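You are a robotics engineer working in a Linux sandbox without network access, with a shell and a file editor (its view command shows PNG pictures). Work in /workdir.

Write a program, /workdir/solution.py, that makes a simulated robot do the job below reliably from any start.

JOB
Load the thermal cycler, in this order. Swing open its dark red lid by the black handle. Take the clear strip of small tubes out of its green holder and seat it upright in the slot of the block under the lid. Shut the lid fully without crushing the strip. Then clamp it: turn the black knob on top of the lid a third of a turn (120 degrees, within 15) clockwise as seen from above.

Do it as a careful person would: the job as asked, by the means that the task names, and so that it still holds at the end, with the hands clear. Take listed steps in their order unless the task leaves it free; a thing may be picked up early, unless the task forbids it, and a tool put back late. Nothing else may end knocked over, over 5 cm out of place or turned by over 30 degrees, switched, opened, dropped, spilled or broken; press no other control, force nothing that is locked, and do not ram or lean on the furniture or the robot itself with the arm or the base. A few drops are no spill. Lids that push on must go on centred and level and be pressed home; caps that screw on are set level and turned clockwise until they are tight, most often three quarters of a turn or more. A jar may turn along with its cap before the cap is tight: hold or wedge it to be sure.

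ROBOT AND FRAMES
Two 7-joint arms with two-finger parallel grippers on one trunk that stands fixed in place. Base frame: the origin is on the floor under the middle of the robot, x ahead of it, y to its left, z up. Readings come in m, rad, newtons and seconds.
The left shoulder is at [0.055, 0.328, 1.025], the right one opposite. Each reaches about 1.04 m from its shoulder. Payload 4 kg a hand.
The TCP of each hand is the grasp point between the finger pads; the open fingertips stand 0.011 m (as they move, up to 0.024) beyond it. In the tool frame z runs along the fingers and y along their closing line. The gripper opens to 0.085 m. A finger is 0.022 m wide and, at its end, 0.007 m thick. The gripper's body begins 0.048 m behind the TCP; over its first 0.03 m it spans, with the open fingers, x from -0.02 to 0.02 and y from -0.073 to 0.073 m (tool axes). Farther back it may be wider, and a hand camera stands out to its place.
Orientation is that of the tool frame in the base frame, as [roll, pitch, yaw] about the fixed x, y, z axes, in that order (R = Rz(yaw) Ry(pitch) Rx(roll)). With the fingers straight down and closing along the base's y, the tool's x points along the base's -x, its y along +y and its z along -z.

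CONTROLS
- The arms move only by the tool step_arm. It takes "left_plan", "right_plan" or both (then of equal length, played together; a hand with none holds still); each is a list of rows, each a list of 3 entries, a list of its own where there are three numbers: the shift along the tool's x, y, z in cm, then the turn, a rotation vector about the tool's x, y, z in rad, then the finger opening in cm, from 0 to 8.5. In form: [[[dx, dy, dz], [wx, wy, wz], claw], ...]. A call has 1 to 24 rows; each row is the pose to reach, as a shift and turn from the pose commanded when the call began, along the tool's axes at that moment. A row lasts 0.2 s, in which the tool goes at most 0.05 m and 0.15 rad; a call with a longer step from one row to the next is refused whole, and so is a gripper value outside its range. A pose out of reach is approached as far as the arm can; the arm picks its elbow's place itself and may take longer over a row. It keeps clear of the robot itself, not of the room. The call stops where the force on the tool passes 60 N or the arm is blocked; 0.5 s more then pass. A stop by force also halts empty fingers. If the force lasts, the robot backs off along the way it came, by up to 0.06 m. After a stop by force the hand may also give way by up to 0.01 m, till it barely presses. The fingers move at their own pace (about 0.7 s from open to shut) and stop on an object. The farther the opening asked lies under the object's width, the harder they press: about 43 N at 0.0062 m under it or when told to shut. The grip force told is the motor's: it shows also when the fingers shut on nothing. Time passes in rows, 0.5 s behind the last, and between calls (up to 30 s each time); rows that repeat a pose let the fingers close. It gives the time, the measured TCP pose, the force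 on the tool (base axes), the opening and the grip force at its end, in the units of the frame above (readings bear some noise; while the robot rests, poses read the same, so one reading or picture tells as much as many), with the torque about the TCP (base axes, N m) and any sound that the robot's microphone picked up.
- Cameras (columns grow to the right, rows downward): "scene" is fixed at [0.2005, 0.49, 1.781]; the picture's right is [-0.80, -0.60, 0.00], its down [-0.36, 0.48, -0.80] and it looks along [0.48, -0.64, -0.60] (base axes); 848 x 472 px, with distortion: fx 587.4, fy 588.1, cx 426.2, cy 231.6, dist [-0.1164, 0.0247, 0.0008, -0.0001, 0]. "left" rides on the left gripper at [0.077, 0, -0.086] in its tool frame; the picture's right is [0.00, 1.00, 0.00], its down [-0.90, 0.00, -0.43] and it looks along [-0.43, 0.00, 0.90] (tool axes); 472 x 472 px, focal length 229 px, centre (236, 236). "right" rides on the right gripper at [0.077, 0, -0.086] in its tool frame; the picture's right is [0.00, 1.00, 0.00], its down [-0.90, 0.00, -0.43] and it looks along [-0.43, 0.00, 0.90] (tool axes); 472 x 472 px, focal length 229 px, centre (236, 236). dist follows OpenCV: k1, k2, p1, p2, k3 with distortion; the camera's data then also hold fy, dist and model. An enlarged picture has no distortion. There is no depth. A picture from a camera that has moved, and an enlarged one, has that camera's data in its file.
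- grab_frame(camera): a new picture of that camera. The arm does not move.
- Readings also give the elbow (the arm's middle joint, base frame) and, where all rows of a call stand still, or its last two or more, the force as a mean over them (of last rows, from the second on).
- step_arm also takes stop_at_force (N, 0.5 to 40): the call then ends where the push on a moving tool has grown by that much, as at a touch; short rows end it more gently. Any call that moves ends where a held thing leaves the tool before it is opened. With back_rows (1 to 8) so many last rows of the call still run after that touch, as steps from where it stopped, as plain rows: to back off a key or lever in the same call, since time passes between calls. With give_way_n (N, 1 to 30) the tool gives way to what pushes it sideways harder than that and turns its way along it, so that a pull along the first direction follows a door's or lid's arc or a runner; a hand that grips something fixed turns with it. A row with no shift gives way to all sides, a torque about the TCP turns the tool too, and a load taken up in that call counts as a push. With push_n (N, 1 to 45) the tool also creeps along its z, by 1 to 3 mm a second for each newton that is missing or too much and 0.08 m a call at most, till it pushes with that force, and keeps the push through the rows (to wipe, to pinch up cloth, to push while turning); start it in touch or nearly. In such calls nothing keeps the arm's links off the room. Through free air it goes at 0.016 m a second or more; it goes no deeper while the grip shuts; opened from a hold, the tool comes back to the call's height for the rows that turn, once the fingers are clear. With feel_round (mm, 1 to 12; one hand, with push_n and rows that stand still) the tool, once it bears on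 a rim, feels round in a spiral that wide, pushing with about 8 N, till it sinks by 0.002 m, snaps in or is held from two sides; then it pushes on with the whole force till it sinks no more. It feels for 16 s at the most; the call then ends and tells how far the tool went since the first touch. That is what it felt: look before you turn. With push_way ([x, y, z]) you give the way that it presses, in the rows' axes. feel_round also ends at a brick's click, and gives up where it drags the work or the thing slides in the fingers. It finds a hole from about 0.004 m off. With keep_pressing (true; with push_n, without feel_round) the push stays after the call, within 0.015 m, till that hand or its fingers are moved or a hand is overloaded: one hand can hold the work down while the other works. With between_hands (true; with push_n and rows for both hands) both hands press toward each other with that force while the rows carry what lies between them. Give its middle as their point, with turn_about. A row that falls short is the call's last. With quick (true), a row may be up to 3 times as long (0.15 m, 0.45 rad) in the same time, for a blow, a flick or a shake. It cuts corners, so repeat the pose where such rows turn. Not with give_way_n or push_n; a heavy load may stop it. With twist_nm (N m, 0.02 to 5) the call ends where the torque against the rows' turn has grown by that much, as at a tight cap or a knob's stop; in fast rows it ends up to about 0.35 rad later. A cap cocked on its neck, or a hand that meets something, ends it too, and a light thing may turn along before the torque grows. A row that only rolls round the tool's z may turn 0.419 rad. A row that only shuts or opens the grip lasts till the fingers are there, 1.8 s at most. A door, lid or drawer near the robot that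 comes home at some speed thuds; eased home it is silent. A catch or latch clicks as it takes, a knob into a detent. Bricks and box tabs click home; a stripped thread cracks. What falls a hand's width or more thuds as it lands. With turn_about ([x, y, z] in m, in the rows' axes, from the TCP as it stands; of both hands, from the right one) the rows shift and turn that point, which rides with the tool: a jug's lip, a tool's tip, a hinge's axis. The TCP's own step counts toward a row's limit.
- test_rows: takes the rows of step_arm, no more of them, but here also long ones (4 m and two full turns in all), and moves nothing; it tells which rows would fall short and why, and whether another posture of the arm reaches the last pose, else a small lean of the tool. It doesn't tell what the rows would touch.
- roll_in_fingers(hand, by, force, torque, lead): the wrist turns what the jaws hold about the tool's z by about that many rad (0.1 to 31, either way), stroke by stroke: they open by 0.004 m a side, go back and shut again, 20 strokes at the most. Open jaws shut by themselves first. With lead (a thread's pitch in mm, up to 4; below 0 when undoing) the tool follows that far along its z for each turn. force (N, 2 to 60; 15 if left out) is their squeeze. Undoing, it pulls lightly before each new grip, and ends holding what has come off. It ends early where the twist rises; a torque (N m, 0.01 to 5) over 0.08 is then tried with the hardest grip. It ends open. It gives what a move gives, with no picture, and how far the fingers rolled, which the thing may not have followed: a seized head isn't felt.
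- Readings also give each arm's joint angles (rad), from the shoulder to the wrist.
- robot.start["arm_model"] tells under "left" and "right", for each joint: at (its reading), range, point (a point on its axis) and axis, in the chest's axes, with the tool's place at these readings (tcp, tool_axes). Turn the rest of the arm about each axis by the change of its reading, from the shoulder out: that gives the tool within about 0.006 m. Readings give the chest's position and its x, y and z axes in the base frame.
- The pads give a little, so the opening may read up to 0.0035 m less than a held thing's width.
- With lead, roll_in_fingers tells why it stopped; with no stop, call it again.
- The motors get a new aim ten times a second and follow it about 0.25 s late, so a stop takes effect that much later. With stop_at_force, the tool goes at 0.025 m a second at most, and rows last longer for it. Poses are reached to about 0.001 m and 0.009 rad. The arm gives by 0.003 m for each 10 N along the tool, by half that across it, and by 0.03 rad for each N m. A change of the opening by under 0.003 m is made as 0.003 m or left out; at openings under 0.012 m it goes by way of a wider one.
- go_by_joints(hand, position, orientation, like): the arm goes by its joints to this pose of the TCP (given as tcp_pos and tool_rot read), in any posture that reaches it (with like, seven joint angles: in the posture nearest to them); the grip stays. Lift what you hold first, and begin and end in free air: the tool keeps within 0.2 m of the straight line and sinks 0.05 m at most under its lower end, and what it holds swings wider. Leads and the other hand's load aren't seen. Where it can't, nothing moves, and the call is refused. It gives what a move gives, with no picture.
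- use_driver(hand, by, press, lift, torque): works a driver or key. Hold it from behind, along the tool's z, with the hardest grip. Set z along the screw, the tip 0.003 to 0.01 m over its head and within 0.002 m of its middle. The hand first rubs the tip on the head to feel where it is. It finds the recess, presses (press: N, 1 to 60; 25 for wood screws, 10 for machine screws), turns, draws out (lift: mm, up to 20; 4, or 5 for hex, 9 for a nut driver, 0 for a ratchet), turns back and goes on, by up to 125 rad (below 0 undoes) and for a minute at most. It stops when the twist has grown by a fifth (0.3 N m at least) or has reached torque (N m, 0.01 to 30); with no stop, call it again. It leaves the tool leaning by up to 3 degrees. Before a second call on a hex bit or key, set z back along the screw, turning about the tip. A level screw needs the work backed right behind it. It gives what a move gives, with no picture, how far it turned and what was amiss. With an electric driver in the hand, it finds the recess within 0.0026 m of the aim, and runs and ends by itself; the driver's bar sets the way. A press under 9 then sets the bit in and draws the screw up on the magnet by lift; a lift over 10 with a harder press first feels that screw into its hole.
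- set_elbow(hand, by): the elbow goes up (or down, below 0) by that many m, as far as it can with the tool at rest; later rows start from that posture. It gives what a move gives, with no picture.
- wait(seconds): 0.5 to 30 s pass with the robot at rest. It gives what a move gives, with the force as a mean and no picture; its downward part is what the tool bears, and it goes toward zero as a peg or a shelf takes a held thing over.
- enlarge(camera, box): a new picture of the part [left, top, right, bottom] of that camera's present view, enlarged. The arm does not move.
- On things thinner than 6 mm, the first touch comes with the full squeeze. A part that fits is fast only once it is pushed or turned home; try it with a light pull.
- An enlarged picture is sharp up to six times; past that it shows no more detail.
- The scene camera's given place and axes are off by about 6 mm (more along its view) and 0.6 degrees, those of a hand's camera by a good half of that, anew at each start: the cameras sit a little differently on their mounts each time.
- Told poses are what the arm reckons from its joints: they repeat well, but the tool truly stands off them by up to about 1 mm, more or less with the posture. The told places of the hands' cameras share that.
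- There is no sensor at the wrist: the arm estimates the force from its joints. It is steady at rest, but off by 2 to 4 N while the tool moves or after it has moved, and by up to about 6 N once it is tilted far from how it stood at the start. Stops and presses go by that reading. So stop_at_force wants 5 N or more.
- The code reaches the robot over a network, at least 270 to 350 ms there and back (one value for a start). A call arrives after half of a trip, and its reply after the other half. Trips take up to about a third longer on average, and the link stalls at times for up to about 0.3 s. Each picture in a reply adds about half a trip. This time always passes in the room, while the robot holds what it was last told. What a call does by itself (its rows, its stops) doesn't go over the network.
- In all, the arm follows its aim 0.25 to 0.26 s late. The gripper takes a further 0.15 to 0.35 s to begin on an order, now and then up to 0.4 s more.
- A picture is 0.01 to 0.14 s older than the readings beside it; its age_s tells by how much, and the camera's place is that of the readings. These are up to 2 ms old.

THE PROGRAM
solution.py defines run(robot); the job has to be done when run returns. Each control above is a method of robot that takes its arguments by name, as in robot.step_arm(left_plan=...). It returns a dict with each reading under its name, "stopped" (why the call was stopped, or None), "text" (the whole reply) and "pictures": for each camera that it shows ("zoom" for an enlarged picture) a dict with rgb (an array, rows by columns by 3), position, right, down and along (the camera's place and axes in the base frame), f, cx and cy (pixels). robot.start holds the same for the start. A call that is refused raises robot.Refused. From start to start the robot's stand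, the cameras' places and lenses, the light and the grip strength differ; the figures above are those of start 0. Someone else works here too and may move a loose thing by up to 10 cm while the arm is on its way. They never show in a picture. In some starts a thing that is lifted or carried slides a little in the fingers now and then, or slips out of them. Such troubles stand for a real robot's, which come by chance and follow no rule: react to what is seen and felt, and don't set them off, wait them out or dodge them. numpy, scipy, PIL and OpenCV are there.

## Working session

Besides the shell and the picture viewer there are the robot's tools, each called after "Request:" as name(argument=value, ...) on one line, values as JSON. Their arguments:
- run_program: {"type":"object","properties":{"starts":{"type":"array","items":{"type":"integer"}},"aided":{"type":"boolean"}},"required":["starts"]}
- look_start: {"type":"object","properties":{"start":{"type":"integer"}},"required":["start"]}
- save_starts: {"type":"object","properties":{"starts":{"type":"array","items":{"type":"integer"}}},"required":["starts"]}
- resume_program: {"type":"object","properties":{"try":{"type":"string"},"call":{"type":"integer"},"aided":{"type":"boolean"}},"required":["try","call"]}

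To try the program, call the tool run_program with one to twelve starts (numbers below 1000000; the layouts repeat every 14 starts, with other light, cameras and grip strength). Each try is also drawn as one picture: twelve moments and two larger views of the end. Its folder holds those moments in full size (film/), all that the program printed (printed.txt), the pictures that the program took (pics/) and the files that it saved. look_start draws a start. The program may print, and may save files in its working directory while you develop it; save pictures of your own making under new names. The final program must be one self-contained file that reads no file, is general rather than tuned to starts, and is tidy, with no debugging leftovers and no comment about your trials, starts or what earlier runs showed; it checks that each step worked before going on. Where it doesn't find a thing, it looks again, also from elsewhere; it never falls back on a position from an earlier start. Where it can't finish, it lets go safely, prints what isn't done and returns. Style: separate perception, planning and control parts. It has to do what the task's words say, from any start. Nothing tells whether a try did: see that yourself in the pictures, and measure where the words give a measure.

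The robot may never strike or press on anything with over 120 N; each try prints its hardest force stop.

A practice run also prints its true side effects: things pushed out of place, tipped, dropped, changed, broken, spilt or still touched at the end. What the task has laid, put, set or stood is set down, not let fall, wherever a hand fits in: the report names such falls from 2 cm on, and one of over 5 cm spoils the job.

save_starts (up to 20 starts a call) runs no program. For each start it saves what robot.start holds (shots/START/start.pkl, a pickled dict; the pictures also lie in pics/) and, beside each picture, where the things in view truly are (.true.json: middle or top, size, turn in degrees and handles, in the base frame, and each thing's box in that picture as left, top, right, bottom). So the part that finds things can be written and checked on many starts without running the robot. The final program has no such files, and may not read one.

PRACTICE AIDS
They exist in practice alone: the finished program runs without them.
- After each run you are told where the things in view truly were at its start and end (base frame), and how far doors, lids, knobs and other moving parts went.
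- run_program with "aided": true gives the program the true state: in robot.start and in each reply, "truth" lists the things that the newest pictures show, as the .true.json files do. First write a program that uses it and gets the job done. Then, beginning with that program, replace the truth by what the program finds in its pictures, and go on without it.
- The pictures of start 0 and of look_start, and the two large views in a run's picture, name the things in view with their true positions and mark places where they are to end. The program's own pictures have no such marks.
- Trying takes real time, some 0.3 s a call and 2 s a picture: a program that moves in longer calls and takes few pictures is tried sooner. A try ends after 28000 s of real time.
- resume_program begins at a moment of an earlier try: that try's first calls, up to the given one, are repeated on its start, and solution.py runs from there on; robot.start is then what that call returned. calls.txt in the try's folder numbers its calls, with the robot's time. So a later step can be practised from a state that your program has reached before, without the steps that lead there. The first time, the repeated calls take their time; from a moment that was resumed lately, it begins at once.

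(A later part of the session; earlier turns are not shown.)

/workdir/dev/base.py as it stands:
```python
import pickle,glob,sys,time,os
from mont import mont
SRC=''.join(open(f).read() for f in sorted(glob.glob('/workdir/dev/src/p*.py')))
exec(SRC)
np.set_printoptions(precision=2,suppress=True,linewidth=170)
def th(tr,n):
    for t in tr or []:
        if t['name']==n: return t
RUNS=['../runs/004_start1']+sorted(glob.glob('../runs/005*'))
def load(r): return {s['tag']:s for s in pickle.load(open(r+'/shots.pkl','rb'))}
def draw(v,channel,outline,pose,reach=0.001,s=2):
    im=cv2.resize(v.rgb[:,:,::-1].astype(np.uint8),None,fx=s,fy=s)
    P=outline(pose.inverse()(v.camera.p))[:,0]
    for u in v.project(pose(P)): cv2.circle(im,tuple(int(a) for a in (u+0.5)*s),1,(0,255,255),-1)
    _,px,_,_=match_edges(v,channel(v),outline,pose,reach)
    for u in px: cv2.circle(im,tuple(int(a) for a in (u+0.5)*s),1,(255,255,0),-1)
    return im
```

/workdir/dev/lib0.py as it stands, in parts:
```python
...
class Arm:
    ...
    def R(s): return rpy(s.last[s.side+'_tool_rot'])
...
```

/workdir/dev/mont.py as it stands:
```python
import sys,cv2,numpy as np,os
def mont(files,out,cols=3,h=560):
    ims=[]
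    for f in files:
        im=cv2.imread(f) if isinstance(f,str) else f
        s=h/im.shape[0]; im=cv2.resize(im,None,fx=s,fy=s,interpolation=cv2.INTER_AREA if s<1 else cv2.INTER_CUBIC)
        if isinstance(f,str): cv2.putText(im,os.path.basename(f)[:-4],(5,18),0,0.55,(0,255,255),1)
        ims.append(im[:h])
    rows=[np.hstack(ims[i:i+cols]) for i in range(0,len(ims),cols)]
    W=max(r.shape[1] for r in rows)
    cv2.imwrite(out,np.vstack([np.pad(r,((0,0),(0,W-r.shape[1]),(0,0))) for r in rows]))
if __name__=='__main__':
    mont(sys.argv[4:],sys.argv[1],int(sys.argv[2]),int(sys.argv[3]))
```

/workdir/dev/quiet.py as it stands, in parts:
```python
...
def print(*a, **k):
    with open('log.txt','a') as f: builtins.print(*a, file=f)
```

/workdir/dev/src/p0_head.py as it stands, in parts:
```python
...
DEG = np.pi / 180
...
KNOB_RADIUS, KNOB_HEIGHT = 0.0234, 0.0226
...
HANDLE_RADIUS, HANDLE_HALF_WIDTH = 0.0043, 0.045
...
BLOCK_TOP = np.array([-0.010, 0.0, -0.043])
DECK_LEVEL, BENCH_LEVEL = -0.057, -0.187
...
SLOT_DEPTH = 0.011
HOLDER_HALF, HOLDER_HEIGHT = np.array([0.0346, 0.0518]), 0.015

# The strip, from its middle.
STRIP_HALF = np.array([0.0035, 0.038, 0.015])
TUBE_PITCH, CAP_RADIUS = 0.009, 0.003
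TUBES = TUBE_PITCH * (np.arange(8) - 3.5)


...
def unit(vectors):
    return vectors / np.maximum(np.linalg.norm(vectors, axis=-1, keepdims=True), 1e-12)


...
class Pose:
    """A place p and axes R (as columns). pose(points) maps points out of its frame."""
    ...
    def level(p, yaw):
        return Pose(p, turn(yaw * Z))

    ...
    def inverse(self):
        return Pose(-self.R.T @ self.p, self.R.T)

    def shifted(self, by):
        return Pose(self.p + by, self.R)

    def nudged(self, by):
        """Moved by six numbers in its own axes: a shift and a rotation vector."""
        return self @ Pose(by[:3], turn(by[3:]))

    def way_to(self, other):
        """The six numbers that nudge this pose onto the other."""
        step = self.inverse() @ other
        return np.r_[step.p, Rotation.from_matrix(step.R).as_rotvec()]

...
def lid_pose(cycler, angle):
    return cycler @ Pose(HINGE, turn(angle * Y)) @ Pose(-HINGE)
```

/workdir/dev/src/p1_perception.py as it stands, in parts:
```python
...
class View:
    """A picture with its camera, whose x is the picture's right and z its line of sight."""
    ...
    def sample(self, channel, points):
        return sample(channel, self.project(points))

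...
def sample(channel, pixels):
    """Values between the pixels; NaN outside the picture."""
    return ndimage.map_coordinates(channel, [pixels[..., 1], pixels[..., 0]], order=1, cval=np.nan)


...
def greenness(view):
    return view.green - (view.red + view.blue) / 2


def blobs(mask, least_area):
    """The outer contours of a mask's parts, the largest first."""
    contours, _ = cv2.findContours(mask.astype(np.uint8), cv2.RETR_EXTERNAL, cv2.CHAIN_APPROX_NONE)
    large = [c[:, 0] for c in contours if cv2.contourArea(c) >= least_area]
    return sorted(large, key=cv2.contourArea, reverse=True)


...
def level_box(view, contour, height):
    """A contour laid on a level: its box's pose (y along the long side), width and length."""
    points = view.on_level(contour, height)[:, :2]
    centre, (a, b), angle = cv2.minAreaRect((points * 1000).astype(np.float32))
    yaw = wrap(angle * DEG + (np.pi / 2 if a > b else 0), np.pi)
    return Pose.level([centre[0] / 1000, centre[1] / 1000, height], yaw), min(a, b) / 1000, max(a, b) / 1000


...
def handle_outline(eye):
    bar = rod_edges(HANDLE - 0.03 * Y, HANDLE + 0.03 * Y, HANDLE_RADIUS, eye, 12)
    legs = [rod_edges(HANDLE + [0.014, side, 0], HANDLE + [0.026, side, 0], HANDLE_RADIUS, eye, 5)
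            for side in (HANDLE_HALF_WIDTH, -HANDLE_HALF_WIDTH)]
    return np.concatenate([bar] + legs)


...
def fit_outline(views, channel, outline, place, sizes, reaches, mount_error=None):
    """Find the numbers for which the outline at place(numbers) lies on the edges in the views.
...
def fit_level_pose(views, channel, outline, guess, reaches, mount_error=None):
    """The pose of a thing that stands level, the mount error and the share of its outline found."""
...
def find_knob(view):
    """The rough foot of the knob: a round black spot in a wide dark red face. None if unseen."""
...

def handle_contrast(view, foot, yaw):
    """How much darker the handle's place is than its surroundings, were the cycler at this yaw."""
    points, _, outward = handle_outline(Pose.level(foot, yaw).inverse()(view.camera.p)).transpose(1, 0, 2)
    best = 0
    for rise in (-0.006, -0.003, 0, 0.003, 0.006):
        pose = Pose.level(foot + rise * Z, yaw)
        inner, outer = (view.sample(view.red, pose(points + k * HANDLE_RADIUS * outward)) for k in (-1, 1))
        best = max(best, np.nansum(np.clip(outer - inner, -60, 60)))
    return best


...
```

View /workdir/my/b.png

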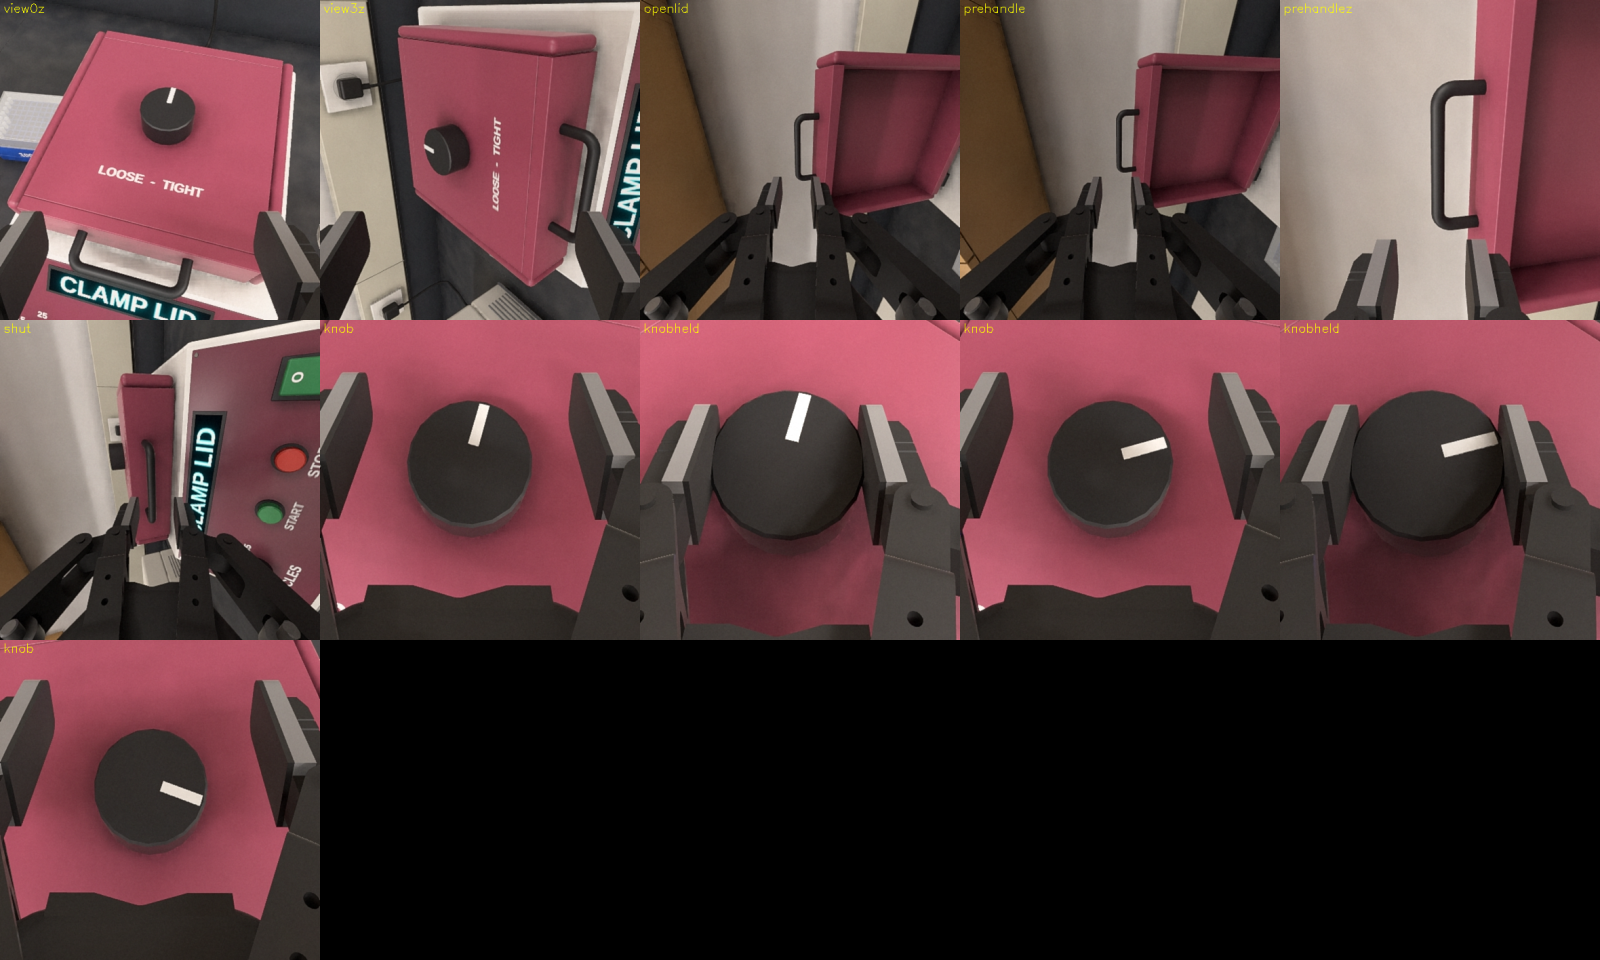

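```bash
cd /workdir/dev; python - <<'EOF'
s=open('src/p0_head.py').read()
s=s.replace('''# The strip, from its middle.
STRIP_HALF = np.array([0.0035, 0.038, 0.015])
TUBE_PITCH, CAP_RADIUS = 0.009, 0.003
TUBES = TUBE_PITCH * (np.arange(8) - 3.5)
''','''# The strip, from the middle of its top. Its eight tubes have pale caps and hold a green liquid.
STRIP_THICKNESS, STRIP_LENGTH, STRIP_HEIGHT = 0.007, 0.076, 0.030
TUBE_PITCH, CAP_LEVEL, LIQUID_LEVEL = 0.009, 0.0015, -0.0235
''')
s+='''
def seated_in(slot):
    """The pose of a strip that stands on the floor of this slot."""
    return slot @ Pose((STRIP_HEIGHT - SLOT_DEPTH) * Z)

'''
open('src/p0_head.py','w').write(s)
s=open('src/p1_perception.py').read()
i=s.index('def handle_contrast')
s=s[:i]+'''def handle_contrast(view, lid):
    """How much darker the handle's place is than its surroundings, were the lid at this pose."""
    points, _, outward = handle_outline(lid.inverse()(view.camera.p)).transpose(1, 0, 2)
    inner, outer = (view.sample(view.red, lid(points + k * HANDLE_RADIUS * outward)) for k in (-1, 1))
    return np.nansum(np.clip(outer - inner, -60, 60))


def locate_cycler(views):
    """The shut cycler's pose and the hand camera's mount error from several views, or None."""
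    seen = [(view, foot) for view in views for foot in [find_knob(view)] if foot is not None]
    if len(seen) < 3:
        return None

    def contrast(yaw):
        return sum(max(handle_contrast(view, Pose.level(foot + rise * Z, yaw)) for rise in np.linspace(-0.006, 0.006, 5))
                   for view, foot in seen)

    pose = Pose.level(np.mean([foot for _, foot in seen], axis=0), max(np.arange(-60, 61, 1.5) * DEG, key=contrast))
    views = [view for view, _ in seen]
    pose, error, _ = fit_level_pose(views, darkness, knob_outline, pose, (0.015, 0.006), np.zeros(6))
    pose, error, share = fit_level_pose(views, darkness, lid_outline, pose, (0.006, 0.003, 0.0015, 0.001), error)
    return (pose, error) if share > 0.7 else None


def measure_lid(view, cycler):
    """How far the lid stands open, by its handle. None if that is unseen."""
    rough = max(np.arange(-3, 100, 0.5) * DEG, key=lambda angle: handle_contrast(view, lid_pose(cycler, angle)))
    numbers, _, share = fit_outline([view], darkness, handle_outline,
                                    lambda numbers: lid_pose(cycler, rough + numbers[0]).shifted(numbers[1:]),
                                    np.array([0.05, 0.001, 0.001, 0.001]), (0.004, 0.002))
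    return rough + numbers[0] if share > 0.45 else None


def measure_knob(view, cycler):
    """The pose of the knob's foot, with x along its white pointer. None if that is unseen."""
    knob, _, share = fit_level_pose([view], darkness, knob_outline, cycler, (0.006, 0.002))
    angles = np.arange(360) * DEG
    spokes = np.linspace(0.009, 0.019, 8)[:, None, None] * np.c_[np.cos(angles), np.sin(angles), 0 * angles]
    brightness = np.nan_to_num(view.sample(view.grey, knob.p + KNOB_HEIGHT * Z + spokes)).mean(axis=0)
    brightness -= np.median(brightness)
    pointer = brightness > brightness.max() / 2
    if share < 0.5 or brightness.max() < 40 or pointer.sum() > 45:
        return None
    return Pose.level(knob.p, np.angle(np.sum((brightness * np.exp(1j * angles))[pointer])))


def locate_block(view, cycler):
    """The top of the block's rim, or None."""
    block, _, share = fit_level_pose([view], dullness, block_outline, cycler @ Pose(BLOCK_TOP), (0.003, 0.0015, 0.0008))
    return block if share > 0.5 and np.linalg.norm(block.p - cycler(BLOCK_TOP)) < 0.005 else None


def green_patches(view, bench):
    """Green patches that could be the holder or a part of it: pose, and whether it looks whole."""
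    green = (view.green > 1.25 * view.red) & (view.green > 1.15 * view.blue) & (greenness(view) > 20)
    patches = []
    for contour in blobs(ndimage.binary_closing(green, iterations=2), 60):
        pose, width, length = level_box(view, contour, bench + HOLDER_HEIGHT / 2)
        if 0.02 < width < 0.11 and 0.045 < length < 0.14:
            patches.append((pose.shifted(HOLDER_HEIGHT / 2 * Z), width > 0.06 and length > 0.095))
    return sorted(patches, key=lambda patch: not patch[1])


def locate_holder(view, guess):
    """The top of the holder's rim, or None."""
    holder, _, share = fit_level_pose([view], greenness, holder_outline, guess, (0.008, 0.004, 0.002, 0.0008))
    return holder if share > 0.7 else None


def row_strength(view, channel, strip, level):
    """How strongly the channel rises at each tube of the strip, at this level of it."""
    middle, along = strip(level * Z), strip.R[:, 1]
    across = unit(np.cross(along, middle - view.camera.p))
    tubes, offsets = (np.arange(84) - 41.5) / 12, np.linspace(-0.0045, 0.0045, 13)
    patch = view.sample(channel, middle + TUBE_PITCH * tubes[:, None, None] * along + offsets[:, None] * across)
    if np.isnan(patch).any():
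        return 0.0
    return -2 * np.mean(np.cos(2 * np.pi * tubes) * np.average(patch, axis=1, weights=np.exp(-(offsets / 0.0028) ** 2)))


def locate_strip(view, guess):
    """The pose of a strip that is near the guess, by its rows of caps and liquid. None if unseen."""
    green = greenness(view)

    def strengths(strip):
        return row_strength(view, view.grey, strip, CAP_LEVEL), 3 * row_strength(view, green, strip, LIQUID_LEVEL)

    def best_of(poses):
        return max(poses, key=lambda strip: sum(strengths(strip)))

    strip = best_of(guess.nudged([x, y, z, 0, 0, 0]) for x in np.linspace(-0.006, 0.006, 7)
                    for y in (-0.002, 0, 0.002) for z in (-0.006, -0.003, 0, 0.003))
    strip = best_of(strip.nudged([0, 0, 0, 0, lean, 0]) for lean in np.arange(-24, 25, 3) * DEG)
    steps = np.array([0.001, 0.001, 0.002, 0.02, 0.04, 0.02])
    fit = minimize(lambda numbers: 0.05 * numbers @ numbers - sum(strengths(strip.nudged(numbers * steps))),
                   np.zeros(6), method="BFGS", options={"eps": 0.02, "maxiter": 15})
    strip = strip.nudged(fit.x * steps)
    caps, liquid = strengths(strip)
    return strip if caps + liquid > 10 and liquid > 2 else None

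'''
open('src/p1_perception.py','w').write(s)
EOF
cat > t_all.py <<'EOF'
from base import *
M=pickle.load(open('mounts.pkl','rb')); rng=np.random.default_rng(0)
C={}
for r in RUNS:
    S=load(r); L=pickle.load(open(r+'/shots.pkl','rb'))
    cyc,m=locate_cycler([View(S[f'view{i}z']['pic']) for i in range(4)]); out=[r[-7:]]
    for s in L:
        if s['tag'] in ('openlid','prehandle','prehandlez','shut'):
            a=measure_lid(View(s['pic'],m),cyc); out.append(a and round(a/DEG-th(s['truth'],'cycler lid')['now'],1))
    out.append('K')
    for s in L:
        if s['tag'] in ('knob','view0z'):
            k=measure_knob(View(s['pic'],m),cyc); out.append(k and round(-k.yaw/DEG-th(s['truth'],'cycler clamp knob')['now'],1))
    out.append((k.p-cyc.p)*1000)
    b=locate_block(View(S['block0z']['pic'],m),cyc); out.append(b is not None)
    bench=cyc.p[2]+BENCH_LEVEL
    g=green_patches(View(S['holder0']['pic'],m),bench); st=np.array(th(S['holder0']['truth'],'strip holder')['centre'])+0.008*Z
    h=locate_holder(View(S['holder0z']['pic'],m),g[0][0]); out+=[len(g),g[0][1],(g[0][0].p-st)*1000,h and (h.p-st)*1000]
    n=int(r.split('start')[1]); sc=pickle.load(open(f'../shots/{n}/start.pkl','rb'))['pictures']['scene']
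    out.append([(np.round((p.p-st)[:2]*1000).tolist(),w) for p,w in green_patches(View(sc),bench)])
    print(*out)
for tag in ('holder0z','holder1z','around','lifted','up','above','hover','in','seated','seated2','block1z'):
  A=[]; t0=time.time()
  for r in RUNS:
    S=load(r)
    if tag not in S or '11' in r: continue
    v=View(S[tag]['pic'],M[r]); t=th(S['in' if tag=='block1z' else tag]['truth'],'reaction tube strip')
    true=Pose(np.array(t['centre'])+0.015*Z)
    p=locate_strip(v,true.nudged(rng.normal(size=6)*[.002,.001,.002,.01,.06,.01]))
    if p is None: A.append([np.nan]*8); continue
    A.append(np.r_[true.way_to(p)*[1000,1000,1000,57,57,57],row_strength(v,v.grey,p,CAP_LEVEL),3*row_strength(v,greenness(v),p,LIQUID_LEVEL)])
  A=np.array(A); print(f'{tag:9s}',np.nanmean(A,0).round(1),np.nanstd(A,0)[:6].round(1),np.nanmin(A,0)[6:].round(1),np.isnan(A[:,0]).sum(),round((time.time()-t0)/12,2))
EOF
python t_all.py 2>&1 | grep -v -i warn
```

```text
  A=np.array(A); print(f'{tag:9s}',np.nanmean(A,0).round(1),np.nanstd(A,0)[:6].round(1),np.nanmin(A,0)[6:].round(1),np.isnan(A[:,0]).sum(),round((time.time()-t0)/12,2))
  var = nanvar(a, axis=axis, dtype=dtype, out=out, ddof=ddof,
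  A=np.array(A); print(f'{tag:9s}',np.nanmean(A,0).round(1),np.nanstd(A,0)[:6].round(1),np.nanmin(A,0)[6:].round(1),np.isnan(A[:,0]).sum(),round((time.time()-t0)/12,2))
_start1 0.2 0.2 0.1 0.1 K -0.8 -0.4 -1.3 -1.4 [0.53 0.81 2.02] True 2 True [-1.26  0.37 -0.26] [-0.61  0.41 -0.02] [([8.0, -14.0], True)]
_start0 0.2 0.2 0.1 None K -1.0 -0.5 -2.1 -1.5 [0.24 0.05 1.42] True 2 True [ 0.59  1.29 -0.05] [ 1.15  0.98 -0.11] [([-14.0, 1.0], True)]
start10 0.0 0.1 0.1 0.1 K -0.6 None None -1.3 [0.03 0.19 1.57] True 2 True [-1.01 -0.09  1.66] [ 0.33 -0.15  0.56] [([5.0, 11.0], True)]
start11 0.5 K -0.9 [ 0.44 -0.08 -0.4 ] True 2 True [-1.22  0.8  -1.61] [-0.66  0.7  -1.02] [([-6.0, 5.0], True)]
start12 1.4 0.1 0.1 0.0 K -0.5 -0.3 -1.6 -1.5 [0.52 0.42 1.71] True 2 True [-0.81  0.09  1.16] [0.25 0.17 0.24] [([-2.0, 16.0], True)]
_start2 0.2 0.2 0.1 -0.0 K -0.9 -0.4 -1.8 -1.8 [0.41 0.06 1.43] True 2 True [-0.59 -1.22  1.59] [ 0.32 -1.32  0.81] [([-11.0, 17.0], True)]
_start3 0.1 0.1 0.0 None K -1.0 -0.6 -2.0 -1.3 [0.28 0.36 1.38] True 2 True [-1.08  0.38  1.  ] [-0.19  0.32 -0.14] [([2.0, 3.0], True)]
_start4 0.2 0.3 0.2 0.1 K -1.0 -0.6 -2.0 -1.5 [0.26 0.15 2.15] True 2 True [-1.46  1.25  0.37] [-0.84  1.03  0.64] [([7.0, 8.0], True)]
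_start5 0.4 0.3 -0.5 -0.4 K -0.7 -0.4 -1.8 -1.8 [0.55 0.73 1.2 ] True 2 True [-1.77 -0.28  0.06] [-1.02 -0.39 -1.75] [([7.0, -26.0], True)]
_start6 0.9 0.1 0.1 None K -0.8 -0.1 -1.7 -1.8 [0.34 0.44 1.88] True 2 True [-0.82 -0.67  0.12] [ 0.15 -0.65 -0.45] [([-7.0, -5.0], True)]
_start7 -0.1 -0.1 -0.2 None K -0.5 -0.1 -1.5 -1.2 [0.27 1.9  1.08] True 2 True [-0.22 -0.49  3.48] [ 0.63 -0.42  0.58] [([-9.0, 3.0], True)]
_start8 0.3 0.2 0.1 None K -0.6 -0.4 -0.6 -1.4 [ 0.28 -0.21  1.73] True 2 True [-0.1  -0.33  0.82] [ 0.45 -0.6   0.97] [([-6.0, -2.0], True)]
_start9 2.3 0.1 0.1 0.1 K -0.9 -0.0 2.6 -0.9 [ 0.23 -0.45  0.22] True 2 True [ 0.01 -0.62  0.48] [ 0.89 -0.69  0.46] [([-2.0, 3.0], True)]
holder0z  [ 0.9 -0.1  0.5 -0.2 -0.4  0.1 15.7 18.3] [0.7 0.7 1.5 0.3 0.8 0.2] [ 6.3 13.8] 0 0.18
holder1z  [ 1.1  0.3  0.9 -0.3 -0.1  0.2 16.3 16.2] [0.6 0.7 0.5 0.3 0.8 0.3] [ 6.8 12.5] 0 0.2
around    [ 1.4  0.4  0.9 -0.2 -0.4  0.1 16.1 17.6] [0.7 0.7 0.7 0.3 1.1 0.2] [ 6.5 12.8] 0 0.2
lifted    [ 1.7  0.3 -0.9 -0.   2.1 -0.  14.6 20.6] [0.7 0.7 0.7 0.2 1.5 0.3] [ 3.6 16.6] 0 0.19
up        [ 1.7  0.3  0.  -0.2  1.2 -0.3 16.8 16.3] [0.9 0.6 0.7 0.3 0.8 0.4] [12.8  7.3] 0 0.2
above     [ 1.4  0.3  0.2 -0.3  1.5 -0.2 12.6  6.2] [0.8 0.8 0.9 0.6 2.  0.6] [11.   4.5] 0 0.19
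hover     [ 0.8  0.3  0.1 -0.2 -0.3  0.1 12.2  5.6] [2.1 1.  1.  0.4 4.  0.4] [8.2 4.2] 0 0.18
in        [ 1.2  0.5  1.3 -0.3 -0.4 -0.3 11.9  4. ] [0.7 0.9 1.  0.2 1.8 0.3] [10.5  2.7] 0 0.17
seated    [ 0.9  0.3  2.  -0.3 -0.8 -0.1 10.6 10.4] [0.8 0.8 0.8 0.2 1.  0.4] [8.8 7.4] 0 0.19
seated2   [ 1.6  0.1  3.3 -0.1  2.8 -0.  -0.7 22.1] [2.2 1.2 1.  0.6 5.8 0.5] [-1.1 19. ] 0 0.21
block1z   [nan nan nan nan nan nan nan nan] [nan nan nan nan nan nan] [nan nan] 12 0.18
```

```bash
cd /workdir/dev; cat > t.py <<'EOF'
from base import *
M=pickle.load(open('mounts.pkl','rb')); rng=np.random.default_rng(0)
ims=[]
for r in RUNS:
    if '11' in r: continue
    S=load(r)
    for tag in ('above','hover'):
      for k in range(4):
        v=View(S[tag]['pic'],M[r]); t=th(S[tag]['truth'],'reaction tube strip')
        true=Pose(np.array(t['centre'])+0.015*Z)
        p=locate_strip(v,true.nudged(rng.normal(size=6)*[.002,.001,.002,.01,.06,.01]))
        e=true.way_to(p)*[1000,1000,1000,57,57,57] if p else np.ones(6)*99
        if abs(e[0]-1.3)>2.2 or abs(e[4])>4.5: print(r,tag,e,p and (row_strength(v,v.grey,p,CAP_LEVEL),3*row_strength(v,greenness(v),p,LIQUID_LEVEL))); bad=S[tag]['pic']['rgb']
L=pickle.load(open('../runs/005_start10/shots.pkl','rb'))
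ims=[s['pic']['rgb'][:,:,::-1].copy() for s in L if s['tag']=='knob']+[bad[:,:,::-1].copy()]
mont(ims,'../my/a.png',4,400)
EOF
python t.py
```

```text
../runs/005_start5 above [ 1.78 -0.93 -0.92  0.71  4.63 -0.15] (np.float64(12.33492760931847), np.float64(5.889126900131671))
../runs/005_start5 above [ 1.08 -1.03 -0.94  1.26  4.64  0.92] (np.float64(12.253542259820893), np.float64(6.246066220478466))
../runs/005_start5 above [ 1.77 -1.05 -0.76  1.41  6.74  0.61] (np.float64(12.407873273019343), np.float64(6.215079880410981))
../runs/005_start5 above [ 1.76 -0.99 -0.8   1.17  6.71  0.62] (np.float64(12.399034767622808), np.float64(6.216858478208366))
```

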